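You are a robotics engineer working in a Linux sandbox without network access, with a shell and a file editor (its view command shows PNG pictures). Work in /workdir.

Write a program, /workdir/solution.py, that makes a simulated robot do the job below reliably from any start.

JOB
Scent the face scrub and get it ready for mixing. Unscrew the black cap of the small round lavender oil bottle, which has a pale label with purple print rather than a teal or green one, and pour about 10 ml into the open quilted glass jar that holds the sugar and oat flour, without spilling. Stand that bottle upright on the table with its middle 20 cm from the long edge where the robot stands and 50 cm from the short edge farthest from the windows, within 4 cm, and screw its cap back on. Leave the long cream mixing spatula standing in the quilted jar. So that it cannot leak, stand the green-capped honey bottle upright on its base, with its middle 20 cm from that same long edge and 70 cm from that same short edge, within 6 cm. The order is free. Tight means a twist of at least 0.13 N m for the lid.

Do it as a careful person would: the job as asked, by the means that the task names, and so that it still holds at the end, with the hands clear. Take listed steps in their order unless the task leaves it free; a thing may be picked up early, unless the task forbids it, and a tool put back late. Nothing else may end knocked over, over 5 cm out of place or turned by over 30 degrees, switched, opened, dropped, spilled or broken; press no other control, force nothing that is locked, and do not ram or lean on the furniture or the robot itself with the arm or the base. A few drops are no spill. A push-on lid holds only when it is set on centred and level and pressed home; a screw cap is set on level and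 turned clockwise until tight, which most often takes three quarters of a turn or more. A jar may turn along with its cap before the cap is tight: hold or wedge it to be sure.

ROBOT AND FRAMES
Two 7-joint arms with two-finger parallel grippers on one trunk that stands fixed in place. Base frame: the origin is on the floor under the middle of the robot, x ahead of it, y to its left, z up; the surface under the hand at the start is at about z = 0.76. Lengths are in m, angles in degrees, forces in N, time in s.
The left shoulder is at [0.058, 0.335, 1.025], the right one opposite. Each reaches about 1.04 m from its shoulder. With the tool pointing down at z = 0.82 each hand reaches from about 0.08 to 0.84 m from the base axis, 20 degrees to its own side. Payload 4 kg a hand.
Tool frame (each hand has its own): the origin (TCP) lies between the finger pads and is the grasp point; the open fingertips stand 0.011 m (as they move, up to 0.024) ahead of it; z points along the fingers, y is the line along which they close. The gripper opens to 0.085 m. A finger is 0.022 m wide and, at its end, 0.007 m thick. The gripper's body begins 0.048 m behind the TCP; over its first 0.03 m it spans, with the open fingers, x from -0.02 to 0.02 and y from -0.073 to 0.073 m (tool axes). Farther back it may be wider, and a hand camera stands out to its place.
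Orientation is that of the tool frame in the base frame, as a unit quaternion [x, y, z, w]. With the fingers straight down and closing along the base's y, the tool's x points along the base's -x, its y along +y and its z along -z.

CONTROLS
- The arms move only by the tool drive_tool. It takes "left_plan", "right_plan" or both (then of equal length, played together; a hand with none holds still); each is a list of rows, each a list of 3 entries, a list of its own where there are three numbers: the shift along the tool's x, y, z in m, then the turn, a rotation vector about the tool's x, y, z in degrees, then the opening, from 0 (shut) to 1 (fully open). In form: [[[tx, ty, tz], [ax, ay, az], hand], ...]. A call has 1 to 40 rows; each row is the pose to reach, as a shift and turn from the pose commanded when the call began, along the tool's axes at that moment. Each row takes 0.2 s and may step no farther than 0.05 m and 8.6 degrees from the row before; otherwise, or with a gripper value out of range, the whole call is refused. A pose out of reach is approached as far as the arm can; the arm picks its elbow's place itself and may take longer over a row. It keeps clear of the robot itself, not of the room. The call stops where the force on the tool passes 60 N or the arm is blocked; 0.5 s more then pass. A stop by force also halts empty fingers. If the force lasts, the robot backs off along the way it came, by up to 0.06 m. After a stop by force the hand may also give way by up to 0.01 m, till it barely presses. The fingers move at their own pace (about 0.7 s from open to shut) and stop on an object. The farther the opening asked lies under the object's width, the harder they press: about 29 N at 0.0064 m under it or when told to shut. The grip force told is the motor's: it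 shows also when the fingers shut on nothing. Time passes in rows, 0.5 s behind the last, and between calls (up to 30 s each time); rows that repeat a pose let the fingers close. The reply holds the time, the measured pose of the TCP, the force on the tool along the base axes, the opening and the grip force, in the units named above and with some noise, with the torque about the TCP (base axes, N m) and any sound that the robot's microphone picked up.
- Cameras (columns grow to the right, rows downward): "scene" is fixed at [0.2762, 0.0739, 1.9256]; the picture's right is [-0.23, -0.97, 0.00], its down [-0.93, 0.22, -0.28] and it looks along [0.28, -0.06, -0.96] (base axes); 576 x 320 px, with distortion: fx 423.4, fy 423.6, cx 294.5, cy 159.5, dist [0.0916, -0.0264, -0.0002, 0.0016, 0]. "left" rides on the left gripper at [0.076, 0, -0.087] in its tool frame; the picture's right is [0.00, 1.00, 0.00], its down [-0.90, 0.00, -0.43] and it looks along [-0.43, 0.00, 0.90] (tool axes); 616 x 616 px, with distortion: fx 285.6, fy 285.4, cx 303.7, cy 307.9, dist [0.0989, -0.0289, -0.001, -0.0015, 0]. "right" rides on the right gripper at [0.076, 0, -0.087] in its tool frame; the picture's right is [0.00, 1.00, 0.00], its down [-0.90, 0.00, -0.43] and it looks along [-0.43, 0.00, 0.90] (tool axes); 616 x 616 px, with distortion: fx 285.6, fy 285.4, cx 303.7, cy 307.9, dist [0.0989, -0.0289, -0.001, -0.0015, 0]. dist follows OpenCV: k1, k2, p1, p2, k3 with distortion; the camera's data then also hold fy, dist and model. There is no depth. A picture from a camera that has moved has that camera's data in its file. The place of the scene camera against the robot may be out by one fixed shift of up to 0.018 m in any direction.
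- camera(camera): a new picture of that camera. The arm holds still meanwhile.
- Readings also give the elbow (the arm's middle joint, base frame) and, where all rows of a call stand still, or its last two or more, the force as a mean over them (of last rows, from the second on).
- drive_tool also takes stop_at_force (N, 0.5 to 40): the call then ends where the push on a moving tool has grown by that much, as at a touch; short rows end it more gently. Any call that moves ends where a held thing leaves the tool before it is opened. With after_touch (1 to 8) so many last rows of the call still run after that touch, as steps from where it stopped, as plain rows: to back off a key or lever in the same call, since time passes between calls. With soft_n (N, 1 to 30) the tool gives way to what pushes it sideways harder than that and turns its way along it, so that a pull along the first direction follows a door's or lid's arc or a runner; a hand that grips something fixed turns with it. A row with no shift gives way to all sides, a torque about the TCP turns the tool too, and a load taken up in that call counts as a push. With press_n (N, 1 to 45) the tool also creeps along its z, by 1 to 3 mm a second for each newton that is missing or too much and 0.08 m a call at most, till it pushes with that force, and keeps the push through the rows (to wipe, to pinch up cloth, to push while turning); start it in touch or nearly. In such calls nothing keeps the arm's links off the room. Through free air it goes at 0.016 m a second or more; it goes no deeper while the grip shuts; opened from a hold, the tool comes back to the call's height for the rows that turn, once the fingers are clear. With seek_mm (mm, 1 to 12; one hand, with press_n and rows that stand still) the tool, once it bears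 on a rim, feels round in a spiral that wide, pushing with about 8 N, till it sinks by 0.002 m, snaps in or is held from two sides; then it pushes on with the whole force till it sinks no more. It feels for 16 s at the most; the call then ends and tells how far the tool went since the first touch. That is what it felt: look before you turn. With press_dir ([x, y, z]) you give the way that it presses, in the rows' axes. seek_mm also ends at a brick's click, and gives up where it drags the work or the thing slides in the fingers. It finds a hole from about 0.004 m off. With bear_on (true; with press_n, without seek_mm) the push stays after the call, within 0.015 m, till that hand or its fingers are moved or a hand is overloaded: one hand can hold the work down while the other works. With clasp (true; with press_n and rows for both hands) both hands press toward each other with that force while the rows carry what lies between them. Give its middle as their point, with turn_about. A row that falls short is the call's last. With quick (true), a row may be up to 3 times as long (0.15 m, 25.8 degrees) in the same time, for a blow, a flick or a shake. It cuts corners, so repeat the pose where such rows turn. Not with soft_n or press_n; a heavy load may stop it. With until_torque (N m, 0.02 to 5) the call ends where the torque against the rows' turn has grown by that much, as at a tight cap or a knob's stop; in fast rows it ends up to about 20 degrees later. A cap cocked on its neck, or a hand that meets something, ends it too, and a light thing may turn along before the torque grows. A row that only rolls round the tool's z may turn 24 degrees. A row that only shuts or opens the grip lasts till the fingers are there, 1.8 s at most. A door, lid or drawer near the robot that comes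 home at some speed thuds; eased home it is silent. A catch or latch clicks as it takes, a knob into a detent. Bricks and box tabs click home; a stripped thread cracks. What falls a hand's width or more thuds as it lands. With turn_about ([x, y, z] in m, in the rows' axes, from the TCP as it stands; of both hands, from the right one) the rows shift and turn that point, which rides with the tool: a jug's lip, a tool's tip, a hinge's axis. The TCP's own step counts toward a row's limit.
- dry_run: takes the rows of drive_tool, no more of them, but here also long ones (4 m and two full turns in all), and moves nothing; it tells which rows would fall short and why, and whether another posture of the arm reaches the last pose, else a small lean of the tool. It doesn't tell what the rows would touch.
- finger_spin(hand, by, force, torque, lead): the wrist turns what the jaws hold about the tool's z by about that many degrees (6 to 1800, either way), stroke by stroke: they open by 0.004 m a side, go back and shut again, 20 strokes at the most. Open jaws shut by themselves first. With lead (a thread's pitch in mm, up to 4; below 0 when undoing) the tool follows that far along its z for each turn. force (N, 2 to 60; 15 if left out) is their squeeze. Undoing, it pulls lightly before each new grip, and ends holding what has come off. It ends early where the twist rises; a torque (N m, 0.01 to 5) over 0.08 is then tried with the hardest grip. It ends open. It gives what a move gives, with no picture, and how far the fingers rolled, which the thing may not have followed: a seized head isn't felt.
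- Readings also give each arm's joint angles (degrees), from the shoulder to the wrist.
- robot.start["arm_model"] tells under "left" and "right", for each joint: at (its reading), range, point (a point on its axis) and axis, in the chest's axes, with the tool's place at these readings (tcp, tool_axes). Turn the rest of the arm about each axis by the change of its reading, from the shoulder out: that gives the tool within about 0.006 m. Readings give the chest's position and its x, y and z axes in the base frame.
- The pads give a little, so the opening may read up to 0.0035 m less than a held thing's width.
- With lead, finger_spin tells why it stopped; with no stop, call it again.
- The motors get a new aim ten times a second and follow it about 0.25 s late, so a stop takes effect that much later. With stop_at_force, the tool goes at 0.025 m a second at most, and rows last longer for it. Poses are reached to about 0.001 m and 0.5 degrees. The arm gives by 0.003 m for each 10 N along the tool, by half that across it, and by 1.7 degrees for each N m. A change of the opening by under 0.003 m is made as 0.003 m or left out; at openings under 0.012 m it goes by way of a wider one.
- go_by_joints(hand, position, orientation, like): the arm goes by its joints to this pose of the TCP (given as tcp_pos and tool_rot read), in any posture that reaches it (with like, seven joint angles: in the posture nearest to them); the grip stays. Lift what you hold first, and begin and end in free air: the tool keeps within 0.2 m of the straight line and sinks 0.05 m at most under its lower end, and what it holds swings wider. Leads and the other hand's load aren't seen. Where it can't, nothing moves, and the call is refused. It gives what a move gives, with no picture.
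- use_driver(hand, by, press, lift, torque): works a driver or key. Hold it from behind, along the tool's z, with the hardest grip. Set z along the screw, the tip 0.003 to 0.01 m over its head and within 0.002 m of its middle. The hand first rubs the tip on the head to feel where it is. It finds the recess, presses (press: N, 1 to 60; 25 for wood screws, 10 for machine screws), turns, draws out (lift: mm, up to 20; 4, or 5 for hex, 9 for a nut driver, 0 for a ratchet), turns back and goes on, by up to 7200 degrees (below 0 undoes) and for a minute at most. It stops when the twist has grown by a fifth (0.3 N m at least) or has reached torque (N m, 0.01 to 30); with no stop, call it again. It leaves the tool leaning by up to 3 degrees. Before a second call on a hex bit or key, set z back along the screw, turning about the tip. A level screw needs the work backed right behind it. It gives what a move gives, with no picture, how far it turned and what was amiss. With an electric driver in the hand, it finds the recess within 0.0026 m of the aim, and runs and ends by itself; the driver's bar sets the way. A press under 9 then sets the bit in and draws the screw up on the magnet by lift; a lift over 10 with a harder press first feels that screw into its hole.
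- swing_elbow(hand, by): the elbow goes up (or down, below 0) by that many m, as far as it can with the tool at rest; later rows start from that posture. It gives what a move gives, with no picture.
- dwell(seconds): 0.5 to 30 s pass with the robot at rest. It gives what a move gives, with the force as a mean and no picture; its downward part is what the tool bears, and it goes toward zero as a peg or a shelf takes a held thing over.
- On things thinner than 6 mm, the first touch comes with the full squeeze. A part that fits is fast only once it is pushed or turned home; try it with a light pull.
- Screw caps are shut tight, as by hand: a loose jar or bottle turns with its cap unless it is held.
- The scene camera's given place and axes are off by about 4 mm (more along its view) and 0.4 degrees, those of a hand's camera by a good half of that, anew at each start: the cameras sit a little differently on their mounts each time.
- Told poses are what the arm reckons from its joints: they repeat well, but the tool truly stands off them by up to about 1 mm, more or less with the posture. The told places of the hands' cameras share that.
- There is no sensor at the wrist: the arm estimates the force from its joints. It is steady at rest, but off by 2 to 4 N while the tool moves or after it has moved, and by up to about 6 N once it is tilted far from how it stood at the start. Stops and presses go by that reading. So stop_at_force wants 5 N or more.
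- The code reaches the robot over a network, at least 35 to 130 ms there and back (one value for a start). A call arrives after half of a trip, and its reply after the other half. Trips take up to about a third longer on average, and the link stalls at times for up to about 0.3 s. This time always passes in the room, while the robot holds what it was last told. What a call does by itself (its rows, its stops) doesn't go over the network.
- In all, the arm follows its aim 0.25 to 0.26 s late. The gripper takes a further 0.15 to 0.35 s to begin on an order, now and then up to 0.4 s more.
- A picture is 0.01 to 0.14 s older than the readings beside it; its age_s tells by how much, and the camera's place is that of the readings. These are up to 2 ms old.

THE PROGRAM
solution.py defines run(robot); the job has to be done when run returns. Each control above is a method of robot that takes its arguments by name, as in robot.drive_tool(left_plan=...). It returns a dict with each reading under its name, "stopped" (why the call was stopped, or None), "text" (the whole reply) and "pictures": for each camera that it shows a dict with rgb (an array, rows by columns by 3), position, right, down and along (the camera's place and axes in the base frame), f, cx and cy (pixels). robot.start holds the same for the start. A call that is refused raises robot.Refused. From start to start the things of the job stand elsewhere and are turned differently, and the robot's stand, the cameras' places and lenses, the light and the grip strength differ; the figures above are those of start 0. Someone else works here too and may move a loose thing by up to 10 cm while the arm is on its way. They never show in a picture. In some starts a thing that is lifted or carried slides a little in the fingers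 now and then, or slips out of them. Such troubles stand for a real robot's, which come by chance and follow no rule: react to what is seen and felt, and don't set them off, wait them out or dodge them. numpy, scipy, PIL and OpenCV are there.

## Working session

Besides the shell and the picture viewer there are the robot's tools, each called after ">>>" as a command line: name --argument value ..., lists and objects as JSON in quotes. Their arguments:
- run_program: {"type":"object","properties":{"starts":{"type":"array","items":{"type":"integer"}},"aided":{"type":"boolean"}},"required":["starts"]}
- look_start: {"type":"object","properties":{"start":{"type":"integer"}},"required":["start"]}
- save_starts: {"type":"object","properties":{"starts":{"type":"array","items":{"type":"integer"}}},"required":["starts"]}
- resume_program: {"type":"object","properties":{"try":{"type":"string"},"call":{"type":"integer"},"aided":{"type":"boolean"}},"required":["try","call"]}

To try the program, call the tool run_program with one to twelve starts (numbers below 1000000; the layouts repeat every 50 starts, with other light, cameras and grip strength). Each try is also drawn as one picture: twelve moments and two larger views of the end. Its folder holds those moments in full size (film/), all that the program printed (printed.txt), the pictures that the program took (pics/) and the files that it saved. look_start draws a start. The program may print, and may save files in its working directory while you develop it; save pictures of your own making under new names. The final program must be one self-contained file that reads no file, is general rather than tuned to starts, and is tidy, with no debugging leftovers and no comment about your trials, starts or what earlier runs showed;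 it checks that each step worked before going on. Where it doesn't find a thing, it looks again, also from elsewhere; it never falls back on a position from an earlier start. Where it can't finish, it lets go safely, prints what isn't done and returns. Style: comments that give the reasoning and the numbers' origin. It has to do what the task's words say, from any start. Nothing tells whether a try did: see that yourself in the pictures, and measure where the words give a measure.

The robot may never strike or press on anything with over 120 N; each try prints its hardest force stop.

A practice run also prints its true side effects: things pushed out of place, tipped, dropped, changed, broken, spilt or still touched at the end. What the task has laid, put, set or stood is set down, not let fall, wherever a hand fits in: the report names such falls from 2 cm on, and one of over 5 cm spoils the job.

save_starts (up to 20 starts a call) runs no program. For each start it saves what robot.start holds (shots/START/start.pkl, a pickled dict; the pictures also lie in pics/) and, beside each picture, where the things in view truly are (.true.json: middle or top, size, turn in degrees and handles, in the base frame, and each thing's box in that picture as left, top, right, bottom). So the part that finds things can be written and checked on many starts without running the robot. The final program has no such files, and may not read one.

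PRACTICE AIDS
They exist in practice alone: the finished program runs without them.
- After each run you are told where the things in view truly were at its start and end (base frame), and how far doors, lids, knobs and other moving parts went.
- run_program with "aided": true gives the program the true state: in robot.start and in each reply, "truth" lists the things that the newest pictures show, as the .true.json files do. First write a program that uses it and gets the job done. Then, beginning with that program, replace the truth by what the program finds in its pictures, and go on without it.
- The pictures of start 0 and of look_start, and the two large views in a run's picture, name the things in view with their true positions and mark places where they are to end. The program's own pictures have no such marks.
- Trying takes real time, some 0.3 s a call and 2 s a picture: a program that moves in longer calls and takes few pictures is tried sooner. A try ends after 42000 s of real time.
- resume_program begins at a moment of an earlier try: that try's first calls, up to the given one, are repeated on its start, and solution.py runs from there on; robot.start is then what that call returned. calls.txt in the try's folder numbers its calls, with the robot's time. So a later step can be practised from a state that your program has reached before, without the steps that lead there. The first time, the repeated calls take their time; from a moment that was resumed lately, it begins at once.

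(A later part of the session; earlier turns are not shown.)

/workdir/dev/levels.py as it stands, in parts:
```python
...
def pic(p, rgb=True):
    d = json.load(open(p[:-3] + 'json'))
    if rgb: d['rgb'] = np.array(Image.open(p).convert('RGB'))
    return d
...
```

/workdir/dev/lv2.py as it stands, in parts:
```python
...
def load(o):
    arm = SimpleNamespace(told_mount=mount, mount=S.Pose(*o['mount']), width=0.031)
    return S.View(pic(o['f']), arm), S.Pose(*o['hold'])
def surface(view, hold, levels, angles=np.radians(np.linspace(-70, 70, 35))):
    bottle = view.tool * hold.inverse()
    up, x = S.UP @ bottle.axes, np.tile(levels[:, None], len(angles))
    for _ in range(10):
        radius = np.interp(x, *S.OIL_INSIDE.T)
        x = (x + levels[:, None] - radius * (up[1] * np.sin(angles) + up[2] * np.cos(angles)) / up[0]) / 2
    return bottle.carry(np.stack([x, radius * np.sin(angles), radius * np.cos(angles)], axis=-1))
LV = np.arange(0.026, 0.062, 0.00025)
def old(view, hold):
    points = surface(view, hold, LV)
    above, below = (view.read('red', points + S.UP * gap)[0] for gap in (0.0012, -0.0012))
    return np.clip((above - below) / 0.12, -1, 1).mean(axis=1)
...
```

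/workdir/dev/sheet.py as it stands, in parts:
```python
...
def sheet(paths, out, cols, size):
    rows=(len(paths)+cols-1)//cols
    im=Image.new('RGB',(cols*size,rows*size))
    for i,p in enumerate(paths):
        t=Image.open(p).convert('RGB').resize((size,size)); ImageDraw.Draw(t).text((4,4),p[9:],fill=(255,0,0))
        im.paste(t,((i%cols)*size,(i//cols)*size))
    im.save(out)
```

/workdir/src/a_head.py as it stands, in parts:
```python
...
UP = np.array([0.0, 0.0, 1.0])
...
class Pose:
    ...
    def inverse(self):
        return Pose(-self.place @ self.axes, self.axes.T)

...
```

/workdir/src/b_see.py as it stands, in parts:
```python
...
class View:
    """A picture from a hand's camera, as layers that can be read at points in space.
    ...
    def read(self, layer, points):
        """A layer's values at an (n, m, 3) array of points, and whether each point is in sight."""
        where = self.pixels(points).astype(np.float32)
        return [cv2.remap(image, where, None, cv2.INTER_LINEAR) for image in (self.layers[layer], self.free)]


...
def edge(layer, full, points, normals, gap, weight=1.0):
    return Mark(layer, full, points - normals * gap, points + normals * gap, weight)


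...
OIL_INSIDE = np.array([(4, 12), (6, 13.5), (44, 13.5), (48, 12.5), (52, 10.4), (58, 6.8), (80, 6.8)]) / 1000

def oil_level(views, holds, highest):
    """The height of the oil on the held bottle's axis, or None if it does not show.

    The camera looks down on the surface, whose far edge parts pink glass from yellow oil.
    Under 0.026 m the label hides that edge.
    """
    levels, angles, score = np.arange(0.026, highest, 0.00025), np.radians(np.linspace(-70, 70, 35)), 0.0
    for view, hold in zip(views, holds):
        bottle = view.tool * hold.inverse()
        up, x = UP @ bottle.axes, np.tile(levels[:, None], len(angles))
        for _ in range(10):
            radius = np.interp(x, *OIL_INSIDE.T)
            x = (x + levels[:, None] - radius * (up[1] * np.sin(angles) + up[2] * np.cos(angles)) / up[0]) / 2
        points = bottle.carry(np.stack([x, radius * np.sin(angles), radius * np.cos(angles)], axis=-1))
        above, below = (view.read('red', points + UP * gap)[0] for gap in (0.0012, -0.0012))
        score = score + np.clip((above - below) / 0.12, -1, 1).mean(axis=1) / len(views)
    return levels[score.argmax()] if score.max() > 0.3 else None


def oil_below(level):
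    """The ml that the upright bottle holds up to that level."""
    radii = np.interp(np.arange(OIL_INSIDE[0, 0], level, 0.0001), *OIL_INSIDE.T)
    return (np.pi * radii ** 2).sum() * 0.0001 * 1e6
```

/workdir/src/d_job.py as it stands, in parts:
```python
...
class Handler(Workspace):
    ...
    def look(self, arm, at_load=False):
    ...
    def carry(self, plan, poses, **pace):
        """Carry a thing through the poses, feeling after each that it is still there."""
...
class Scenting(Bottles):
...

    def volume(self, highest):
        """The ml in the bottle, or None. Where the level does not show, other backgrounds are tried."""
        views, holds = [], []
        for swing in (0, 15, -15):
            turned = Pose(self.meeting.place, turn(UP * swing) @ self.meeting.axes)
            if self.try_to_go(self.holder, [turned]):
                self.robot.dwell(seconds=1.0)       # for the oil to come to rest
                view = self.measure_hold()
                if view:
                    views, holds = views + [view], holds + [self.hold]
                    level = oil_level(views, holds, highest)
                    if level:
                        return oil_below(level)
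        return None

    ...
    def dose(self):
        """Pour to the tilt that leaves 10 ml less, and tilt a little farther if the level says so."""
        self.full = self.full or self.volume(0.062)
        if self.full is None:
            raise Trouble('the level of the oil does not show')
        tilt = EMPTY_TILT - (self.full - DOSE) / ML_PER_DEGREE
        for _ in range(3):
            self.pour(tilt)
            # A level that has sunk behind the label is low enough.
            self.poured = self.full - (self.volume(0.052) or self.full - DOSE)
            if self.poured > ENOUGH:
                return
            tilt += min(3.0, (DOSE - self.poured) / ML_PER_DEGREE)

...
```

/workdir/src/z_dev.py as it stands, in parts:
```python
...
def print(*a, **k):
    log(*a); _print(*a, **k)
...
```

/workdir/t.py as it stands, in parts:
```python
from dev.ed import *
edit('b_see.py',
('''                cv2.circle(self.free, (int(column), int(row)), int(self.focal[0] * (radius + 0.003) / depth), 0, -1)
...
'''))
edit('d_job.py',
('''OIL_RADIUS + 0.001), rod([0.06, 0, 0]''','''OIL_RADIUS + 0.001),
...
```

View /workdir/v_prof.png

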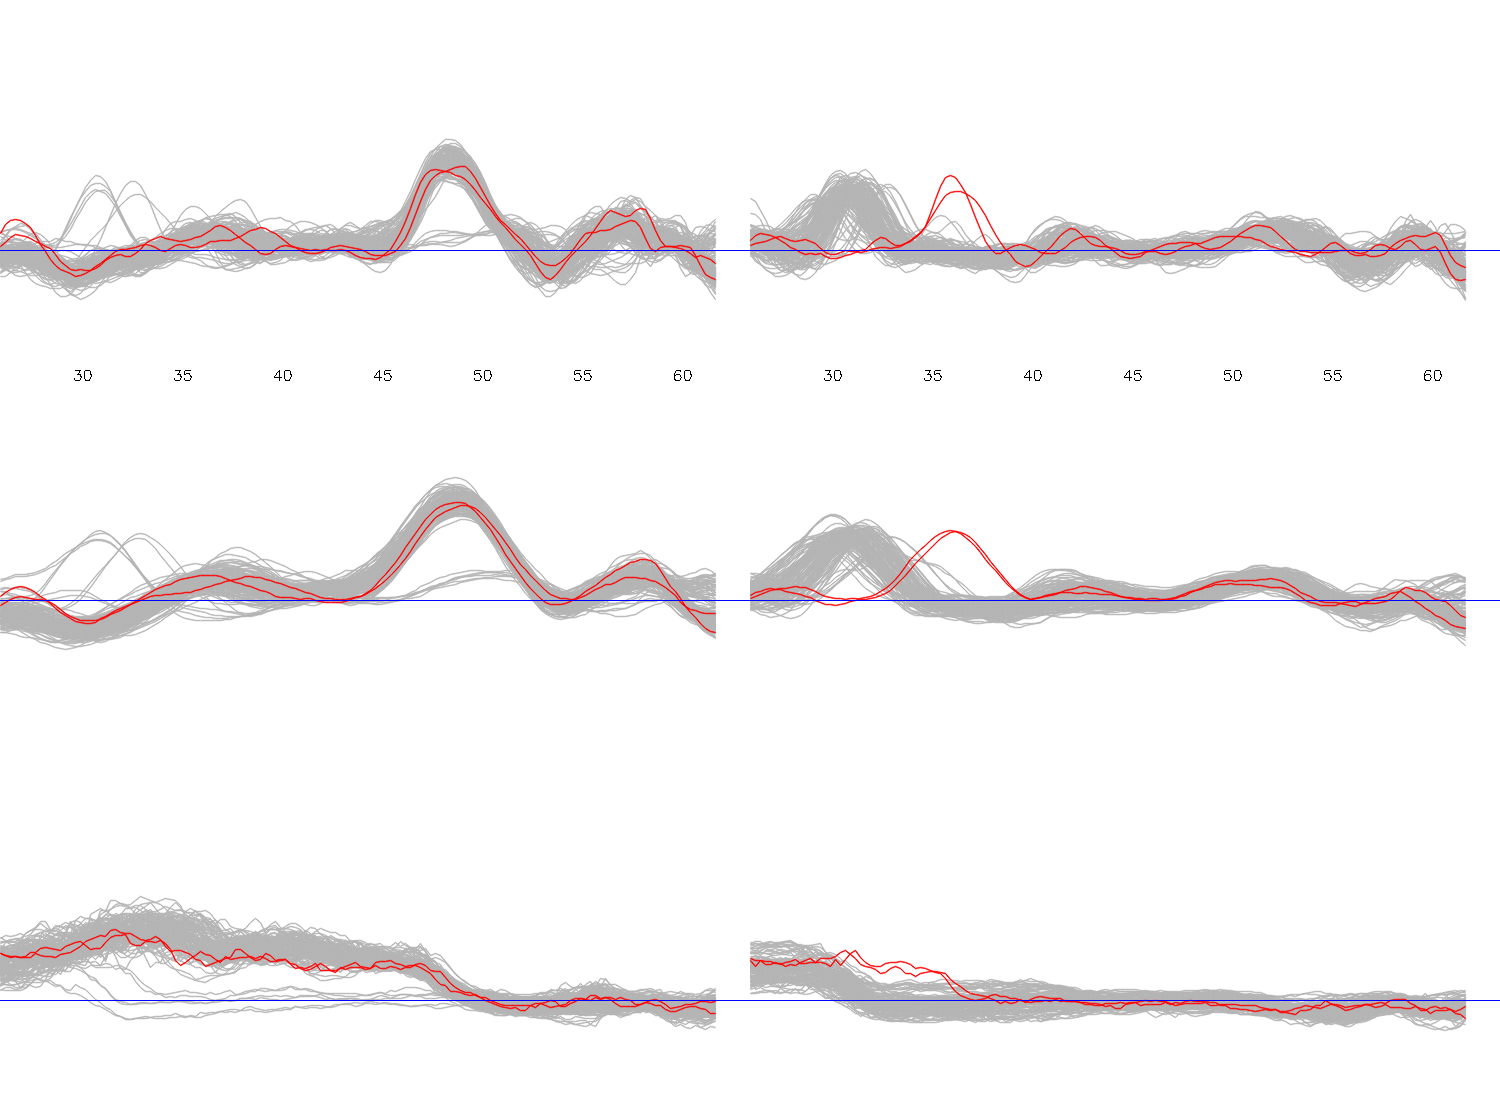

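```bash
cd /workdir; cat > dev/lv4.py <<'E'
from lv2 import *
D = [o for o in pickle.load(open('dev/levels.pkl', 'rb')) if int(o['f'][5:8]) >= 23]
for o in D:
    v, h = load(o); P = surface(v, h, LV)
    rd = lambda layer, g: v.read(layer, P + S.UP * g)[0]
    o['red'] = old(v, h)
    o['wide'] = np.clip((np.mean([rd('green', -g) - rd('green', g) for g in (0.001, 0.002, 0.003)], axis=0)) / 0.08, -1, 1).mean(axis=1)
    o['ref'] = LV[np.where((LV < 0.0515) & (LV > 0.0275), o['red'], -1).argmax()]
print(len(D), len({o['f'].split('/')[1] for o in D}))
for name, fn in dict(red=lambda o: o['red'], wide=lambda o: o['wide'], geo=lambda o: np.sqrt(np.maximum(o['red'], 0) * np.maximum(o['wide'], 0)),
                     mn=lambda o: np.minimum(o['red'], o['wide']), mix=lambda o: 0.25 * o['red'] + 0.75 * o['wide']).items():
    for full in (True, False):
        T, F, E = [], [], []
        for o in D:
            if (o['ref'] > 0.04) != full: continue
            s = fn(o); near = np.abs(LV - o['ref']) < 0.004
            T.append(s[near].max()); F.append(s[~near].max()); E.append(S.oil_below(LV[s.argmax()]) - S.oil_below(o['ref']))
        T, F, E = map(np.array, (T, F, E))
        print('%5s full=%d n=%d true min %.2f p5 %.2f med %.2f | false max %.2f p95 %.2f | ratio max %.2f | ml diff %.2f..%.2f mean %.2f' % (name, full, len(T), T.min(), np.percentile(T, 5), np.median(T), F.max(), np.percentile(F, 95), (F / T).max(), E.min(), E.max(), E.mean()))
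import itertools
print('doses by red-limited ref:')
for d, g in itertools.groupby(D, key=lambda o: o['f'].split('/')[1]):
    g = list(g); a = [S.oil_below(o['ref']) for o in g]
    print(d[:3] + d[9:].rjust(4), '%.1f' % (a[0] - a[-1]), end=' | ')
E
python dev/lv4.py
```

```text
246 60
  red full=1 n=120 true min 0.48 p5 0.52 med 0.59 | false max 0.61 p95 0.56 | ratio max 1.19 | ml diff 0.00..2.75 mean 0.02
  red full=0 n=126 true min 0.42 p5 0.43 med 0.49 | false max 0.51 p95 0.50 | ratio max 1.13 | ml diff 0.00..12.15 mean 1.21
 wide full=1 n=120 true min 0.40 p5 0.43 med 0.49 | false max 0.26 p95 0.22 | ratio max 0.51 | ml diff -0.47..0.37 mean 0.04
 wide full=0 n=126 true min 0.20 p5 0.28 med 0.32 | false max 0.17 p95 0.16 | ratio max 0.87 | ml diff -0.46..0.17 mean -0.06
  geo full=1 n=120 true min 0.46 p5 0.49 med 0.54 | false max 0.35 p95 0.31 | ratio max 0.70 | ml diff -0.14..0.14 mean 0.01
  geo full=0 n=126 true min 0.29 p5 0.36 med 0.40 | false max 0.27 p95 0.24 | ratio max 0.95 | ml diff -0.17..0.17 mean -0.02
   mn full=1 n=120 true min 0.40 p5 0.43 med 0.49 | false max 0.25 p95 0.20 | ratio max 0.44 | ml diff -0.47..0.37 mean 0.04
   mn full=0 n=126 true min 0.20 p5 0.28 med 0.32 | false max 0.17 p95 0.16 | ratio max 0.87 | ml diff -0.46..0.17 mean -0.06
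  mix full=1 n=120 true min 0.45 p5 0.46 med 0.52 | false max 0.31 p95 0.27 | ratio max 0.62 | ml diff -0.23..0.23 mean 0.02
  mix full=0 n=126 true min 0.25 p5 0.33 med 0.36 | false max 0.24 p95 0.21 | ratio max 0.94 | ml diff -0.29..0.17 mean -0.04
doses by red-limited ref:
023   0 8.9 | 023   1 8.6 | 023   2 8.9 | 023   9 8.8 | 024  10 9.3 | 024  11 10.4 | 024  16 9.3 | 024  17 10.5 | 024  21 9.8 | 024  23 9.7 | 024  29 10.4 | 024   3 9.5 | 024  33 9.6 | 024  36 9.4 | 024   4 10.0 | 024   5 9.4 | 025  11 10.1 | 025  56 10.3 | 025  57 9.9 | 025  58 9.7 | 025  62 9.8 | 025  63 9.2 | 025  64 9.6 | 025  65 9.8 | 025  67 10.1 | 025  68 10.0 | 025  69 10.7 | 025  86 10.2 | 029 151 9.6 | 029 159 9.9 | 029 170 10.2 | 029 172 9.8 | 029 174 10.1 | 029 175 10.0 | 029 176 9.6 | 029 177 10.0 | 029 178 9.2 | 029 180 10.2 | 029 181 10.1 | 029 182 10.1 | 030  40 9.4 | 030  41 10.4 | 030  42 10.2 | 030  43 10.7 | 030  44 9.3 | 030  45 10.0 | 030  46 10.1 | 030  47 7.1 | 030  48 10.4 | 030  49 10.2 | 034 218 9.7 | 034 219 10.1 | 034 226 10.1 | 034 234 10.4 | 034 237 9.9 | 034 238 10.2 | 034 242 10.1 | 034 245 10.9 | 034 247 10.0 | 034 289 9.6 | 
```

```bash
cd /workdir/src; python - <<'E'
s=open('b_see.py').read()
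i=s.index('def oil_level('); j=s.index('def oil_below(')
s=s[:i]+'''def oil_level(views, holds):
    """The height of the oil on the held bottle's axis, or None if it does not show.

    The camera looks down on the surface, whose far edge parts pink glass from yellow oil.
    Under 0.026 m the label hides that edge. It is sharpest in red, but so are the glass's collar
    and shoulder. In green the glass is neutral and only the oil shows, so green says where to look.
    """
    levels, angles = np.arange(0.026, 0.062, 0.00025), np.radians(np.linspace(-70, 70, 35))
    rough = sharp = 0.0
    for view, hold in zip(views, holds):
        bottle = view.tool * hold.inverse()
        up, x = UP @ bottle.axes, np.tile(levels[:, None], len(angles))
        for _ in range(10):
            radius = np.interp(x, *OIL_INSIDE.T)
            x = (x + levels[:, None] - radius * (up[1] * np.sin(angles) + up[2] * np.cos(angles)) / up[0]) / 2
        points = bottle.carry(np.stack([x, radius * np.sin(angles), radius * np.cos(angles)], axis=-1))
        rough = rough + step_across(view, 'green', -0.08, points, (0.001, 0.002, 0.003)) / len(views)
        sharp = sharp + step_across(view, 'red', 0.12, points, (0.0012,))
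    likely = rough > max(0.22, 0.75 * rough.max())      # empty glass gives less than 0.2
    return levels[likely][sharp[likely].argmax()] if likely.any() else None


'''+s[j:]
i=s.index('def oil_level(')
s=s[:i]+'''def step_across(view, layer, full, lines, gaps):
    """By how much a layer is higher over each line of points than under it: 1 for `full` or more."""
    steps = [view.read(layer, lines + UP * gap)[0] - view.read(layer, lines - UP * gap)[0] for gap in gaps]
    return np.clip(np.mean(steps, axis=0) / full, -1, 1).mean(axis=1)


'''+s[i:]
open('b_see.py','w').write(s)
s=open('d_job.py').read()
for a,b in (('def volume(self, highest):','def volume(self):'),('oil_level(views, holds, highest)','oil_level(views, holds)'),('self.volume(0.062)','self.volume()'),('self.volume(0.052)','self.volume()')):
    assert s.count(a)==1; s=s.replace(a,b)
open('d_job.py','w').write(s)
E
cat a_head.py b_see.py c_move.py d_job.py > ../solution.py; cd ..; python -m py_compile solution.py && echo compiled; awk 'length>110' solution.py; grep -n "highest" solution.py
cat > dev/lv5.py <<'E'
from lv2 import *
import solution as N, itertools
D = [o for o in pickle.load(open('dev/levels.pkl', 'rb')) if int(o['f'][5:8]) >= 23]
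rng = np.random.default_rng(0)
def variants(p):
    yield 'plain', p
    import cv2
    rgb = p['rgb'].astype(np.float32)
    yield 'noise', {**p, 'rgb': np.clip(rgb + rng.normal(0, 6, rgb.shape), 0, 255)}
    yield 'blur', {**p, 'rgb': cv2.GaussianBlur(rgb, (0, 0), 1.2)}
    yield 'dim', {**p, 'rgb': np.clip(rgb * [0.65, 0.6, 0.5] + rng.normal(0, 2, rgb.shape), 0, 255)}
    yield 'bright', {**p, 'rgb': np.clip(rgb * [1.25, 1.3, 1.4], 0, 255)}
R = {}
for o in D:
    v, h = load(o); ref = S.oil_below(LV[np.where((LV < 0.0515) & (LV > 0.0275), old(v, h), -1).argmax()])
    for name, p in variants(pic(o['f'])):
        lv = N.oil_level([S.View(p, v.arm)], [h])
        R.setdefault((name, ref > 21), []).append(np.nan if lv is None else S.oil_below(lv) - ref)
for k, e in R.items():
    e = np.array(e); print(k, len(e), 'none', np.isnan(e).sum(), 'diff %.2f..%.2f' % (np.nanmin(e), np.nanmax(e)), '>1ml:', (np.abs(e) > 1).sum())
E
python dev/lv5.py
python - <<'E'
from dev.sheet import sheet
sheet(['runs/034_start219/pics/%s.png'%n for n in '117_left 121_right'.split()],'v_219.png',2,500)
E
```

```text
compiled
('plain', np.True_) 120 none 0 diff 0.00..0.00 >1ml: 0
('noise', np.True_) 120 none 0 diff -0.49..2.84 >1ml: 2
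('blur', np.True_) 120 none 0 diff -0.14..0.14 >1ml: 0
('dim', np.True_) 120 none 0 diff -0.48..0.44 >1ml: 0
('bright', np.True_) 120 none 0 diff -0.14..0.14 >1ml: 0
('plain', np.False_) 126 none 1 diff 0.00..0.00 >1ml: 0
('noise', np.False_) 126 none 6 diff -1.43..12.77 >1ml: 10
('blur', np.False_) 126 none 1 diff -0.17..0.17 >1ml: 0
('dim', np.False_) 126 none 1 diff -0.46..0.86 >1ml: 0
('bright', np.False_) 126 none 1 diff -0.17..0.17 >1ml: 0
```

View /workdir/v_219.png

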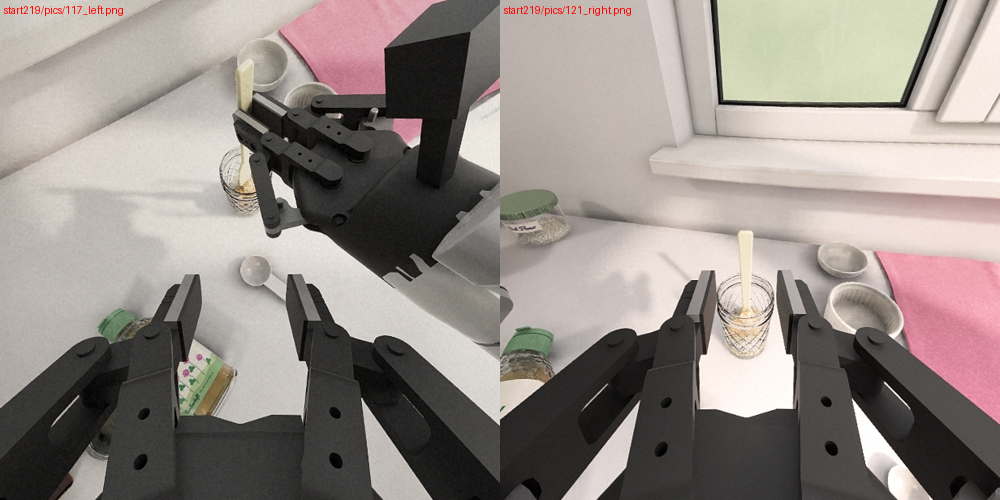

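```bash
cd /workdir; cat > dev/lv6.py <<'E'
from lv2 import *
import solution as N, cv2
D = [o for o in pickle.load(open('dev/levels.pkl', 'rb')) if int(o['f'][5:8]) >= 23]
rng = np.random.default_rng(0)
G = {'3': (0.001, 0.002, 0.003), 'd3': np.arange(0.0008, 0.0033, 0.0004), 'd4': np.arange(0.001, 0.0042, 0.0005), 'd5': np.arange(0.001, 0.0052, 0.0005)}
R = {}; grain = []
for o in D:
    v, h = load(o); ref = LV[np.where((LV < 0.0515) & (LV > 0.0275), old(v, h), -1).argmax()]
    p = pic(o['f']); rgb = p['rgb'].astype(np.float32)
    hp = (rgb - cv2.blur(rgb, (3, 3)))[..., 1] - (rgb - cv2.blur(rgb, (3, 3)))[..., 2]; grain.append(np.median(np.abs(hp)) / 0.6745 / np.sqrt(2))
    for sig in (0, 6):
        w = S.View({**p, 'rgb': np.clip(rgb + rng.normal(0, sig, rgb.shape), 0, 255)}, v.arm); P = surface(w, h, LV)
        for k, gaps in G.items():
            s = N.step_across(w, 'green', -0.08, P, gaps); near = np.abs(LV - ref) < 0.005
            R.setdefault((sig, ref > 0.04, k), []).append((s[near].max(), s[~near].max(), (LV[s.argmax()] - ref) * 1000))
print('grain in the real pictures: median %.1f max %.1f' % (np.median(grain), max(grain)))
for k in sorted(R):
    T, F, E = np.array(R[k]).T
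    print(k, 'true min %.2f p5 %.2f | false max %.2f | ratio max %.2f wrong %d | mm %.1f..%.1f' % (T.min(), np.percentile(T, 5), F.max(), (F / T).max(), (F > T).sum(), *np.percentile(E[T > F], (0, 100))))
E
python dev/lv6.py
```

```text
grain in the real pictures: median 0.6 max 0.9
(0, np.False_, '3') true min 0.20 p5 0.28 | false max 0.17 | ratio max 0.87 wrong 0 | mm -0.8..0.3
(0, np.False_, 'd3') true min 0.20 p5 0.28 | false max 0.17 | ratio max 0.86 wrong 0 | mm -0.8..1.3
(0, np.False_, 'd4') true min 0.24 p5 0.29 | false max 0.18 | ratio max 0.68 wrong 0 | mm -1.0..1.0
(0, np.False_, 'd5') true min 0.25 p5 0.29 | false max 0.17 | ratio max 0.64 wrong 0 | mm -1.0..1.0
(0, np.True_, '3') true min 0.40 p5 0.43 | false max 0.26 | ratio max 0.50 wrong 0 | mm -1.0..0.8
(0, np.True_, 'd3') true min 0.40 p5 0.43 | false max 0.26 | ratio max 0.50 wrong 0 | mm -0.5..0.8
(0, np.True_, 'd4') true min 0.42 p5 0.45 | false max 0.27 | ratio max 0.48 wrong 0 | mm -1.0..1.0
(0, np.True_, 'd5') true min 0.40 p5 0.44 | false max 0.29 | ratio max 0.59 wrong 0 | mm -1.3..1.0
(6, np.False_, '3') true min 0.15 p5 0.23 | false max 0.32 | ratio max 1.40 wrong 4 | mm -2.8..2.2
(6, np.False_, 'd3') true min 0.15 p5 0.22 | false max 0.32 | ratio max 1.37 wrong 3 | mm -3.3..2.2
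(6, np.False_, 'd4') true min 0.15 p5 0.25 | false max 0.29 | ratio max 1.48 wrong 2 | mm -2.5..2.2
(6, np.False_, 'd5') true min 0.15 p5 0.25 | false max 0.24 | ratio max 1.26 wrong 1 | mm -3.0..2.0
(6, np.True_, '3') true min 0.33 p5 0.40 | false max 0.43 | ratio max 1.04 wrong 1 | mm -2.0..1.8
(6, np.True_, 'd3') true min 0.33 p5 0.39 | false max 0.43 | ratio max 1.03 wrong 1 | mm -2.0..1.5
(6, np.True_, 'd4') true min 0.39 p5 0.41 | false max 0.35 | ratio max 0.83 wrong 0 | mm -3.0..2.8
(6, np.True_, 'd5') true min 0.36 p5 0.40 | false max 0.36 | ratio max 0.86 wrong 0 | mm -2.5..3.3
```

```bash
cd /workdir/src; python - <<'E'
s=open('b_see.py').read()
a=s[s.index("        rough = rough + step_across(view, 'green'"):s.index("def oil_below(")]
b='''        rough = rough + step_across(view, 'green', -0.08, points, np.linspace(0.001, 0.004, 7)) / len(views)
        sharp = sharp + step_across(view, 'red', 0.12, points, [0.0012])
    near = np.abs(levels - levels[rough.argmax()]) < 0.0016
    return levels[near][sharp[near].argmax()] if rough.max() > 0.22 else None   # bare glass gives under 0.2


'''
s=s.replace(a,b); open('b_see.py','w').write(s)
E
cat a_head.py b_see.py c_move.py d_job.py > ../solution.py; cd ..; python -m py_compile solution.py && echo compiled; awk 'length>110' solution.py; python dev/lv5.py; diff solution_final_v2.py solution.py; grep -nE 'DevRobot|DRILL|open\(|truth|pickle' solution.py; cp solution.py solution_final_v3.py; md5sum solution.py
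```

```text
compiled
('plain', np.True_) 120 none 0 diff 0.00..0.00 >1ml: 0
('noise', np.True_) 120 none 0 diff -0.87..0.51 >1ml: 0
('blur', np.True_) 120 none 0 diff -0.14..0.14 >1ml: 0
('dim', np.True_) 120 none 0 diff -0.48..0.44 >1ml: 0
('bright', np.True_) 120 none 0 diff -0.14..0.14 >1ml: 0
('plain', np.False_) 126 none 0 diff 0.00..0.00 >1ml: 0
('noise', np.False_) 126 none 5 diff -2.69..11.67 >1ml: 6
('blur', np.False_) 126 none 0 diff -0.17..0.17 >1ml: 0
('dim', np.False_) 126 none 1 diff -0.46..0.29 >1ml: 0
('bright', np.False_) 126 none 0 diff -0.17..0.17 >1ml: 0
814c814,820
< def oil_level(views, holds, highest):
---
> def step_across(view, layer, full, lines, gaps):
>     """By how much a layer is higher over each line of points than under it: 1 for `full` or more."""
>     steps = [view.read(layer, lines + UP * gap)[0] - view.read(layer, lines - UP * gap)[0] for gap in gaps]
>     return np.clip(np.mean(steps, axis=0) / full, -1, 1).mean(axis=1)
> 
> 
> def oil_level(views, holds):
818c824,825
<     Under 0.026 m the label hides that edge.
---
>     Under 0.026 m the label hides that edge. It is sharpest in red, but so are the glass's collar
>     and shoulder. In green the glass is neutral and only the oil shows, so green says where to look.
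820c827,828
<     levels, angles, score = np.arange(0.026, highest, 0.00025), np.radians(np.linspace(-70, 70, 35)), 0.0
---
>     levels, angles = np.arange(0.026, 0.062, 0.00025), np.radians(np.linspace(-70, 70, 35))
>     rough = sharp = 0.0
828,830c836,839
<         above, below = (view.read('red', points + UP * gap)[0] for gap in (0.0012, -0.0012))
<         score = score + np.clip((above - below) / 0.12, -1, 1).mean(axis=1) / len(views)
<     return levels[score.argmax()] if score.max() > 0.3 else None
---
>         rough = rough + step_across(view, 'green', -0.08, points, np.linspace(0.001, 0.004, 7)) / len(views)
>         sharp = sharp + step_across(view, 'red', 0.12, points, [0.0012])
>     near = np.abs(levels - levels[rough.argmax()]) < 0.0016
>     return levels[near][sharp[near].argmax()] if rough.max() > 0.22 else None   # bare glass gives under 0.2
1499c1508
<     def volume(self, highest):
---
>     def volume(self):
1509c1518
<                     level = oil_level(views, holds, highest)
---
>                     level = oil_level(views, holds)
1576c1585
<         self.full = self.full or self.volume(0.062)
---
>         self.full = self.full or self.volume()
1583c1592
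<             self.poured = self.full - (self.volume(0.052) or self.full - DOSE)
---
>             self.poured = self.full - (self.volume() or self.full - DOSE)
14f6f5cf754a91b389e6004ceeb8741d  solution.py
```

>>> run_program --starts '[320,327,330,331,332,335,343,347,348,385]' --aided false

```text
start 320: the program ran to its end; ended at 339 s after 134 calls; force stops 0; side effects: none; picture: runs/035_start320/film.png
truly, at the start (base frame, m): lavender oil bottle middle [0.735, 0.315, 0.8], turned -80.0 degrees; quilted glass jar middle [0.944, 0.003, 0.811], turned -92.0 degrees; white table top [0.7, 0.0, 0.76], turned -90.0 degrees; mixing spatula middle [0.505, -0.234, 0.762], turned -180.0 degrees; honey bottle middle [0.716, 0.041, 0.788], turned -66.0 degrees; vanilla cap middle [0.66, 0.245, 0.858], turned -78.0 degrees; vanilla extract bottle middle [0.66, 0.245, 0.811], turned -78.0 degrees
truly, at the end (base frame, m): lavender oil bottle middle [0.501, 0.194, 0.8], turned -97.0 degrees; quilted glass jar middle [0.944, 0.003, 0.811], turned -92.0 degrees; white table top [0.7, 0.0, 0.76], turned -90.0 degrees; mixing spatula middle [0.937, 0.001, 0.857], turned 22.0 degrees; honey bottle middle [0.503, -0.003, 0.849], turned 2.0 degrees; lid middle [0.501, 0.194, 0.835], turned 173.0 degrees; gift jar lid middle [0.655, 0.5, 0.811], turned -90.0 degrees; vanilla cap middle [0.66, 0.245, 0.858], turned -78.0 degrees; lid middle [0.7, 0.385, 0.834], turned -105.0 degrees; lid middle [0.615, 0.625, 0.834], turned -70.0 degrees; small gift jar middle [0.655, 0.5, 0.788], turned -90.0 degrees; tea tree oil bottle middle [0.7, 0.385, 0.8], turned -105.0 degrees; eucalyptus oil bottle middle [0.615, 0.625, 0.8], turned -70.0 degrees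; kitchen scale tare button middle [0.589, -0.63, 0.779], slid to -0.0 (shut 0.0, open 0.002); vanilla extract bottle middle [0.66, 0.245, 0.811], turned -78.0 degrees; small measuring spoon middle [0.691, -0.399, 0.765], turned -2.0 degrees
truly, parts that move: honey flip lid turns from 0 (shut) to 165 (open) degrees: 0 at the start, 0 to 0 on the way, -0 at the end; kitchen scale tare button slides from 0 (shut) to 2 (open) mm: -0 at the start, -0 to -0 on the way, -0 at the end

start 327: the program ran to its end; ended at 353 s after 142 calls; force stops 0; side effects: none; picture: runs/035_start327/film.png
truly, at the start (base frame, m): lavender oil bottle middle [0.735, 0.265, 0.8], turned -80.0 degrees; quilted glass jar middle [0.859, -0.151, 0.811], turned 98.0 degrees; white table top [0.7, -0.05, 0.76], turned -90.0 degrees; mixing spatula middle [0.484, -0.178, 0.762], turned -102.0 degrees; honey bottle middle [0.716, -0.009, 0.788], turned -66.0 degrees; vanilla cap middle [0.66, 0.195, 0.858], turned -78.0 degrees; vanilla extract bottle middle [0.66, 0.195, 0.811], turned -78.0 degrees; lid middle [0.7, 0.335, 0.834], turned -105.0 degrees; lid middle [0.735, 0.265, 0.834], turned -80.0 degrees
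truly, at the end (base frame, m): lavender oil bottle middle [0.502, 0.15, 0.8], turned -97.0 degrees; quilted glass jar middle [0.859, -0.151, 0.811], turned 98.0 degrees; white table top [0.7, -0.05, 0.76], turned -90.0 degrees; mixing spatula middle [0.861, -0.152, 0.856], turned -153.0 degrees; honey bottle middle [0.503, -0.046, 0.849], turned -2.0 degrees; lid middle [0.615, 0.575, 0.834], turned -70.0 degrees; gift jar lid middle [0.655, 0.45, 0.811], turned -90.0 degrees; lid middle [0.502, 0.15, 0.835], turned 174.0 degrees; lid middle [0.7, 0.335, 0.834], turned -105.0 degrees; eucalyptus oil bottle middle [0.615, 0.575, 0.8], turned -70.0 degrees; small gift jar middle [0.655, 0.45, 0.788], turned -90.0 degrees; vanilla cap middle [0.66, 0.195, 0.858], turned -78.0 degrees; honey flip lid middle [0.503, -0.047, 0.947], turned to -0.0 degrees (shut 0.0, open 165.0); honey cap middle [0.503, -0.046, 0.934], turned -2.0 degrees; tea tree oil bottle middle [0.7, 0.335, 0.8], turned -105.0 degrees; small measuring spoon middle [0.691, -0.449, 0.765], turned -2.0 degrees
truly, parts that move: honey flip lid turns from 0 (shut) to 165 (open) degrees: 0 at the start, 0 to 0 on the way, -0 at the end

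start 330: the program ran to its end; ended at 379 s after 138 calls; force stops 0; side effects: none; picture: runs/035_start330/film.png
truly, at the start (base frame, m): lavender oil bottle middle [0.685, 0.315, 0.8], turned -80.0 degrees; quilted glass jar middle [0.852, -0.12, 0.811], turned -45.0 degrees; white table top [0.65, 0.0, 0.76], turned -90.0 degrees; mixing spatula middle [0.511, -0.182, 0.762], turned 66.0 degrees; honey bottle middle [0.666, 0.041, 0.788], turned -66.0 degrees; vanilla cap middle [0.61, 0.245, 0.858], turned -78.0 degrees; vanilla extract bottle middle [0.61, 0.245, 0.811], turned -78.0 degrees; large measuring spoon middle [0.665, -0.142, 0.769], turned 20.0 degrees; lid middle [0.685, 0.315, 0.834], turned -80.0 degrees; lid middle [0.65, 0.385, 0.834], turned -105.0 degrees
truly, at the end (base frame, m): lavender oil bottle middle [0.45, 0.2, 0.8], turned -97.0 degrees; quilted glass jar middle [0.852, -0.12, 0.811], turned -44.0 degrees; white table top [0.65, 0.0, 0.76], turned -90.0 degrees; mixing spatula middle [0.86, -0.117, 0.857], turned -123.0 degrees; honey bottle middle [0.452, 0.001, 0.849], turned 5.0 degrees; lid middle [0.45, 0.2, 0.835], turned 173.0 degrees; gift jar lid middle [0.605, 0.5, 0.811], turned -90.0 degrees; lid middle [0.65, 0.385, 0.834], turned -105.0 degrees; vanilla cap middle [0.61, 0.245, 0.858], turned -78.0 degrees; lid middle [0.565, 0.625, 0.834], turned -70.0 degrees; small gift jar middle [0.605, 0.5, 0.788], turned -90.0 degrees; tea tree oil bottle middle [0.65, 0.385, 0.8], turned -105.0 degrees; vanilla extract bottle middle [0.61, 0.245, 0.811], turned -78.0 degrees; eucalyptus oil bottle middle [0.565, 0.625, 0.8], turned -70.0 degrees; kitchen scale tare button middle [0.539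, -0.63, 0.779], slid to -0.0 (shut 0.0, open 0.002); small measuring spoon middle [0.641, -0.399, 0.765], turned -2.0 degrees
truly, parts that move: honey flip lid turns from 0 (shut) to 165 (open) degrees: 0 at the start, 0 to 0 on the way, -0 at the end; kitchen scale tare button slides from 0 (shut) to 2 (open) mm: -0 at the start, -0 to -0 on the way, -0 at the end

start 331: the program ran to its end; ended at 371 s after 146 calls; force stops 0; side effects: none; picture: runs/035_start331/film.png
truly, at the start (base frame, m): lavender oil bottle middle [0.735, 0.315, 0.8], turned -80.0 degrees; quilted glass jar middle [0.711, -0.049, 0.811], turned -90.0 degrees; white table top [0.7, 0.0, 0.76], turned -90.0 degrees; mixing spatula middle [0.563, -0.161, 0.762], turned 73.0 degrees; honey bottle middle [0.716, 0.041, 0.788], turned -66.0 degrees; vanilla cap middle [0.66, 0.245, 0.858], turned -78.0 degrees; vanilla extract bottle middle [0.66, 0.245, 0.811], turned -78.0 degrees; large measuring spoon middle [0.715, -0.142, 0.769], turned 20.0 degrees; lid middle [0.7, 0.385, 0.834], turned -105.0 degrees
truly, at the end (base frame, m): lavender oil bottle middle [0.507, 0.198, 0.8], turned -97.0 degrees; quilted glass jar middle [0.711, -0.049, 0.811], turned -90.0 degrees; white table top [0.7, 0.0, 0.76], turned -90.0 degrees; mixing spatula middle [0.715, -0.048, 0.855], turned -139.0 degrees; honey bottle middle [0.509, 0.0, 0.849], turned 2.0 degrees; lid middle [0.507, 0.198, 0.835], turned 172.0 degrees; gift jar lid middle [0.655, 0.5, 0.811], turned -90.0 degrees; vanilla cap middle [0.66, 0.245, 0.858], turned -78.0 degrees; lid middle [0.7, 0.385, 0.834], turned -105.0 degrees; lid middle [0.615, 0.625, 0.834], turned -70.0 degrees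; small gift jar middle [0.655, 0.5, 0.788], turned -90.0 degrees; tea tree oil bottle middle [0.7, 0.385, 0.8], turned -105.0 degrees; kitchen scale tare button middle [0.589, -0.63, 0.779], slid to -0.0 (shut 0.0, open 0.002); eucalyptus oil bottle middle [0.615, 0.625, 0.8], turned -70.0 degrees; vanilla extract bottle middle [0.66, 0.245, 0.811], turned -78.0 degrees; small measuring spoon middle [0.691, -0.399, 0.765], turned -2.0 degrees
truly, parts that move: honey flip lid turns from 0 (shut) to 165 (open) degrees: 0 at the start, 0 to 0 on the way, -0 at the end; kitchen scale tare button slides from 0 (shut) to 2 (open) mm: -0 at the start, -0 to -0 on the way, -0 at the end

start 332: the program ran to its end; ended at 381 s after 144 calls; force stops 0; side effects: none; picture: runs/035_start332/film.png
truly, at the start (base frame, m): lavender oil bottle middle [0.735, 0.315, 0.8], turned -80.0 degrees; quilted glass jar middle [0.711, -0.049, 0.811], turned -90.0 degrees; mixing spatula middle [0.535, -0.191, 0.762], turned 42.0 degrees; honey bottle middle [0.716, 0.041, 0.788], turned -66.0 degrees; vanilla cap middle [0.66, 0.245, 0.858], turned -78.0 degrees; large measuring spoon middle [0.715, -0.142, 0.769], turned 20.0 degrees
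truly, at the end (base frame, m): lavender oil bottle middle [0.501, 0.201, 0.8], turned -98.0 degrees; quilted glass jar middle [0.711, -0.049, 0.811], turned -90.0 degrees; white table top [0.7, 0.0, 0.76], turned -90.0 degrees; mixing spatula middle [0.713, -0.05, 0.856], turned 46.0 degrees; honey bottle middle [0.499, 0.003, 0.849], turned 2.0 degrees; lid middle [0.501, 0.201, 0.834], turned 172.0 degrees; gift jar lid middle [0.655, 0.5, 0.811], turned -90.0 degrees; vanilla cap middle [0.66, 0.245, 0.858], turned -78.0 degrees; lid middle [0.7, 0.385, 0.834], turned -105.0 degrees; lid middle [0.615, 0.625, 0.834], turned -70.0 degrees; small gift jar middle [0.655, 0.5, 0.788], turned -90.0 degrees; tea tree oil bottle middle [0.7, 0.385, 0.8], turned -105.0 degrees; eucalyptus oil bottle middle [0.615, 0.625, 0.8], turned -70.0 degrees; kitchen scale tare button middle [0.589, -0.63, 0.779], slid to -0.0 (shut 0.0, open 0.002); vanilla extract bottle middle [0.66, 0.245, 0.811], turned -78.0 degrees; small measuring spoon middle [0.691, -0.399, 0.765], turned -2.0 degrees
truly, parts that move: honey flip lid turns from 0 (shut) to 165 (open) degrees: 0 at the start, 0 to 0 on the way, -0 at the end; kitchen scale tare button slides from 0 (shut) to 2 (open) mm: -0 at the start, -0 to -0 on the way, -0 at the end

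start 335: the program ran to its end; ended at 344 s after 134 calls; force stops 0; side effects: none; picture: runs/035_start335/film.png
truly, at the start (base frame, m): lavender oil bottle middle [0.735, 0.315, 0.8], turned -80.0 degrees; quilted glass jar middle [0.912, -0.121, 0.811], turned -172.0 degrees; mixing spatula middle [0.568, -0.124, 0.762], turned 99.0 degrees; honey bottle middle [0.716, 0.041, 0.788], turned -66.0 degrees; vanilla cap middle [0.66, 0.245, 0.858], turned -78.0 degrees; lid middle [0.7, 0.385, 0.834], turned -105.0 degrees; vanilla extract bottle middle [0.66, 0.245, 0.811], turned -78.0 degrees; lid middle [0.735, 0.315, 0.834], turned -80.0 degrees; gift jar lid middle [0.655, 0.5, 0.811], turned -90.0 degrees; tea tree oil bottle middle [0.7, 0.385, 0.8], turned -105.0 degrees; small gift jar middle [0.655, 0.5, 0.788], turned -90.0 degrees
truly, at the end (base frame, m): lavender oil bottle middle [0.497, 0.2, 0.8], turned -97.0 degrees; quilted glass jar middle [0.912, -0.121, 0.811], turned -172.0 degrees; white table top [0.7, 0.0, 0.76], turned -90.0 degrees; mixing spatula middle [0.91, -0.125, 0.856], turned 76.0 degrees; honey bottle middle [0.497, 0.0, 0.849], turned 2.0 degrees; lid middle [0.497, 0.2, 0.835], turned 173.0 degrees; gift jar lid middle [0.655, 0.5, 0.811], turned -90.0 degrees; vanilla cap middle [0.66, 0.245, 0.858], turned -78.0 degrees; lid middle [0.7, 0.385, 0.834], turned -105.0 degrees; lid middle [0.615, 0.625, 0.834], turned -70.0 degrees; small gift jar middle [0.655, 0.5, 0.788], turned -90.0 degrees; tea tree oil bottle middle [0.7, 0.385, 0.8], turned -105.0 degrees; eucalyptus oil bottle middle [0.615, 0.625, 0.8], turned -70.0 degrees; kitchen scale tare button middle [0.589, -0.63, 0.779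], slid to -0.0 (shut 0.0, open 0.002); vanilla extract bottle middle [0.66, 0.245, 0.811], turned -78.0 degrees; small measuring spoon middle [0.691, -0.399, 0.765], turned -2.0 degrees
truly, parts that move: honey flip lid turns from 0 (shut) to 165 (open) degrees: 0 at the start, 0 to 0 on the way, -0 at the end; kitchen scale tare button slides from 0 (shut) to 2 (open) mm: -0 at the start, -0 to -0 on the way, -0 at the end

start 343: the program ran to its end; ended at 388 s after 152 calls; force stops 0; side effects: none; picture: runs/035_start343/film.png
truly, at the start (base frame, m): lavender oil bottle middle [0.785, 0.315, 0.8], turned -80.0 degrees; quilted glass jar middle [0.927, 0.036, 0.811], turned 55.0 degrees; mixing spatula middle [0.547, -0.218, 0.762], turned -2.0 degrees; honey bottle middle [0.766, 0.041, 0.788], turned -66.0 degrees
truly, at the end (base frame, m): lavender oil bottle middle [0.55, 0.195, 0.8], turned -97.0 degrees; quilted glass jar middle [0.927, 0.036, 0.811], turned 55.0 degrees; white table top [0.75, 0.0, 0.76], turned -90.0 degrees; mixing spatula middle [0.933, 0.037, 0.856], turned -155.0 degrees; honey bottle middle [0.553, 0.006, 0.849], turned -1.0 degrees; lid middle [0.55, 0.195, 0.835], turned 173.0 degrees; gift jar lid middle [0.705, 0.5, 0.811], turned -90.0 degrees; lid middle [0.665, 0.625, 0.834], turned -70.0 degrees; vanilla cap middle [0.71, 0.245, 0.858], turned -78.0 degrees; lid middle [0.75, 0.385, 0.834], turned -105.0 degrees; small gift jar middle [0.705, 0.5, 0.788], turned -90.0 degrees; kitchen scale tare button middle [0.639, -0.63, 0.779], slid to -0.0 (shut 0.0, open 0.002); eucalyptus oil bottle middle [0.665, 0.625, 0.8], turned -70.0 degrees
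truly, parts that move: honey flip lid turns from 0 (shut) to 165 (open) degrees: 0 at the start, 0 to 0 on the way, -0 at the end; kitchen scale tare button slides from 0 (shut) to 2 (open) mm: -0 at the start, -0 to -0 on the way, -0 at the end
Trying to stand the spatula in the jar: the spatula slipped out of the fingers.

start 347: the program ran to its end; ended at 362 s after 139 calls; force stops 0; side effects: none; picture: runs/035_start347/film.png
truly, at the start (base frame, m): lavender oil bottle middle [0.685, 0.315, 0.8], turned -80.0 degrees; quilted glass jar middle [0.848, -0.143, 0.811], turned -137.0 degrees; mixing spatula middle [0.423, -0.251, 0.762], turned 153.0 degrees; honey bottle middle [0.666, 0.041, 0.788], turned -66.0 degrees; lid middle [0.565, 0.625, 0.834], turned -70.0 degrees; large measuring spoon middle [0.665, -0.142, 0.769], turned 20.0 degrees; eucalyptus oil bottle middle [0.565, 0.625, 0.8], turned -70.0 degrees; gift jar lid middle [0.605, 0.5, 0.811], turned -90.0 degrees
truly, at the end (base frame, m): lavender oil bottle middle [0.453, 0.199, 0.8], turned -104.0 degrees; quilted glass jar middle [0.848, -0.143, 0.811], turned -137.0 degrees; white table top [0.65, 0.0, 0.76], turned -90.0 degrees; mixing spatula middle [0.849, -0.142, 0.856], turned 4.0 degrees; honey bottle middle [0.452, -0.002, 0.849], turned 6.0 degrees; lid middle [0.453, 0.199, 0.835], turned 167.0 degrees; gift jar lid middle [0.605, 0.5, 0.811], turned -90.0 degrees; lid middle [0.65, 0.385, 0.834], turned -105.0 degrees; vanilla cap middle [0.61, 0.245, 0.858], turned -78.0 degrees; lid middle [0.565, 0.625, 0.834], turned -70.0 degrees; small gift jar middle [0.605, 0.5, 0.788], turned -90.0 degrees; tea tree oil bottle middle [0.65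, 0.385, 0.8], turned -105.0 degrees; vanilla extract bottle middle [0.61, 0.245, 0.811], turned -78.0 degrees; kitchen scale tare button middle [0.539, -0.63, 0.779], slid to -0.0 (shut 0.0, open 0.002); small measuring spoon middle [0.641, -0.399, 0.765], turned -2.0 degrees; kitchen scale middle [0.625, -0.575, 0.769], turned -90.0 degrees
truly, parts that move: honey flip lid turns from 0 (shut) to 165 (open) degrees: 0 at the start, 0 to 0 on the way, -0 at the end; kitchen scale tare button slides from 0 (shut) to 2 (open) mm: -0 at the start, -0 to -0 on the way, -0 at the end

start 348: the program ran to its end; ended at 387 s after 142 calls; force stops 0; side effects: none; picture: runs/035_start348/film.png
truly, at the start (base frame, m): lavender oil bottle middle [0.735, 0.365, 0.8], turned -80.0 degrees; quilted glass jar middle [0.921, 0.096, 0.811], turned 75.0 degrees; mixing spatula middle [0.714, -0.198, 0.762], turned 9.0 degrees; honey bottle middle [0.716, 0.091, 0.788], turned -66.0 degrees; vanilla cap middle [0.66, 0.295, 0.858], turned -78.0 degrees
truly, at the end (base frame, m): lavender oil bottle middle [0.506, 0.249, 0.8], turned -107.0 degrees; quilted glass jar middle [0.921, 0.096, 0.811], turned 75.0 degrees; white table top [0.7, 0.05, 0.76], turned -90.0 degrees; mixing spatula middle [0.921, 0.094, 0.857], turned 3.0 degrees; honey bottle middle [0.505, 0.049, 0.849], turned 6.0 degrees; lid middle [0.506, 0.249, 0.834], turned 163.0 degrees; vanilla cap middle [0.66, 0.295, 0.858], turned -78.0 degrees; lid middle [0.7, 0.435, 0.834], turned -105.0 degrees; kitchen scale tare button middle [0.589, -0.58, 0.779], slid to -0.0 (shut 0.0, open 0.002); vanilla extract bottle middle [0.66, 0.295, 0.811], turned -78.0 degrees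; honey flip lid middle [0.505, 0.048, 0.947], turned to -0.0 degrees (shut 0.0, open 165.0); honey cap middle [0.505, 0.049, 0.934], turned 6.0 degrees; tea tree oil bottle middle [0.7, 0.435, 0.8], turned -105.0 degrees; kitchen scale middle [0.675, -0.525, 0.769], turned -90.0 degrees; small measuring spoon middle [0.691, -0.349, 0.765], turned -2.0 degrees
truly, parts that move: honey flip lid turns from 0 (shut) to 165 (open) degrees: 0 at the start, 0 to 0 on the way, -0 at the end; kitchen scale tare button slides from 0 (shut) to 2 (open) mm: -0 at the start, -0 to -0 on the way, -0 at the end

start 385: the program ran to its end; ended at 351 s after 134 calls; force stops 0; side effects: none; picture: runs/035_start385/film.png
truly, at the start (base frame, m): lavender oil bottle middle [0.735, 0.315, 0.8], turned -80.0 degrees; quilted glass jar middle [0.912, -0.121, 0.811], turned -172.0 degrees; mixing spatula middle [0.568, -0.124, 0.762], turned 99.0 degrees; honey bottle middle [0.716, 0.041, 0.788], turned -66.0 degrees; vanilla cap middle [0.66, 0.245, 0.858], turned -78.0 degrees; vanilla extract bottle middle [0.66, 0.245, 0.811], turned -78.0 degrees
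truly, at the end (base frame, m): lavender oil bottle middle [0.5, 0.201, 0.8], turned -97.0 degrees; quilted glass jar middle [0.912, -0.121, 0.811], turned -172.0 degrees; white table top [0.7, 0.0, 0.76], turned -90.0 degrees; mixing spatula middle [0.911, -0.122, 0.855], turned -73.0 degrees; honey bottle middle [0.502, 0.001, 0.849], turned 2.0 degrees; lid middle [0.5, 0.201, 0.835], turned 173.0 degrees; gift jar lid middle [0.655, 0.5, 0.811], turned -90.0 degrees; vanilla cap middle [0.66, 0.245, 0.858], turned -78.0 degrees; lid middle [0.7, 0.385, 0.834], turned -105.0 degrees; small gift jar middle [0.655, 0.5, 0.788], turned -90.0 degrees; tea tree oil bottle middle [0.7, 0.385, 0.8], turned -105.0 degrees; kitchen scale tare button middle [0.589, -0.63, 0.779], slid to -0.0 (shut 0.0, open 0.002); vanilla extract bottle middle [0.66, 0.245, 0.811], turned -78.0 degrees; small measuring spoon middle [0.691, -0.399, 0.765], turned -2.0 degrees; kitchen scale middle [0.675, -0.575, 0.769], turned -90.0 degrees
truly, parts that move: honey flip lid turns from 0 (shut) to 165 (open) degrees: 0 at the start, 0 to 0 on the way, -0 at the end; kitchen scale tare button slides from 0 (shut) to 2 (open) mm: -0 at the start, -0 to -0 on the way, -0 at the end
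```

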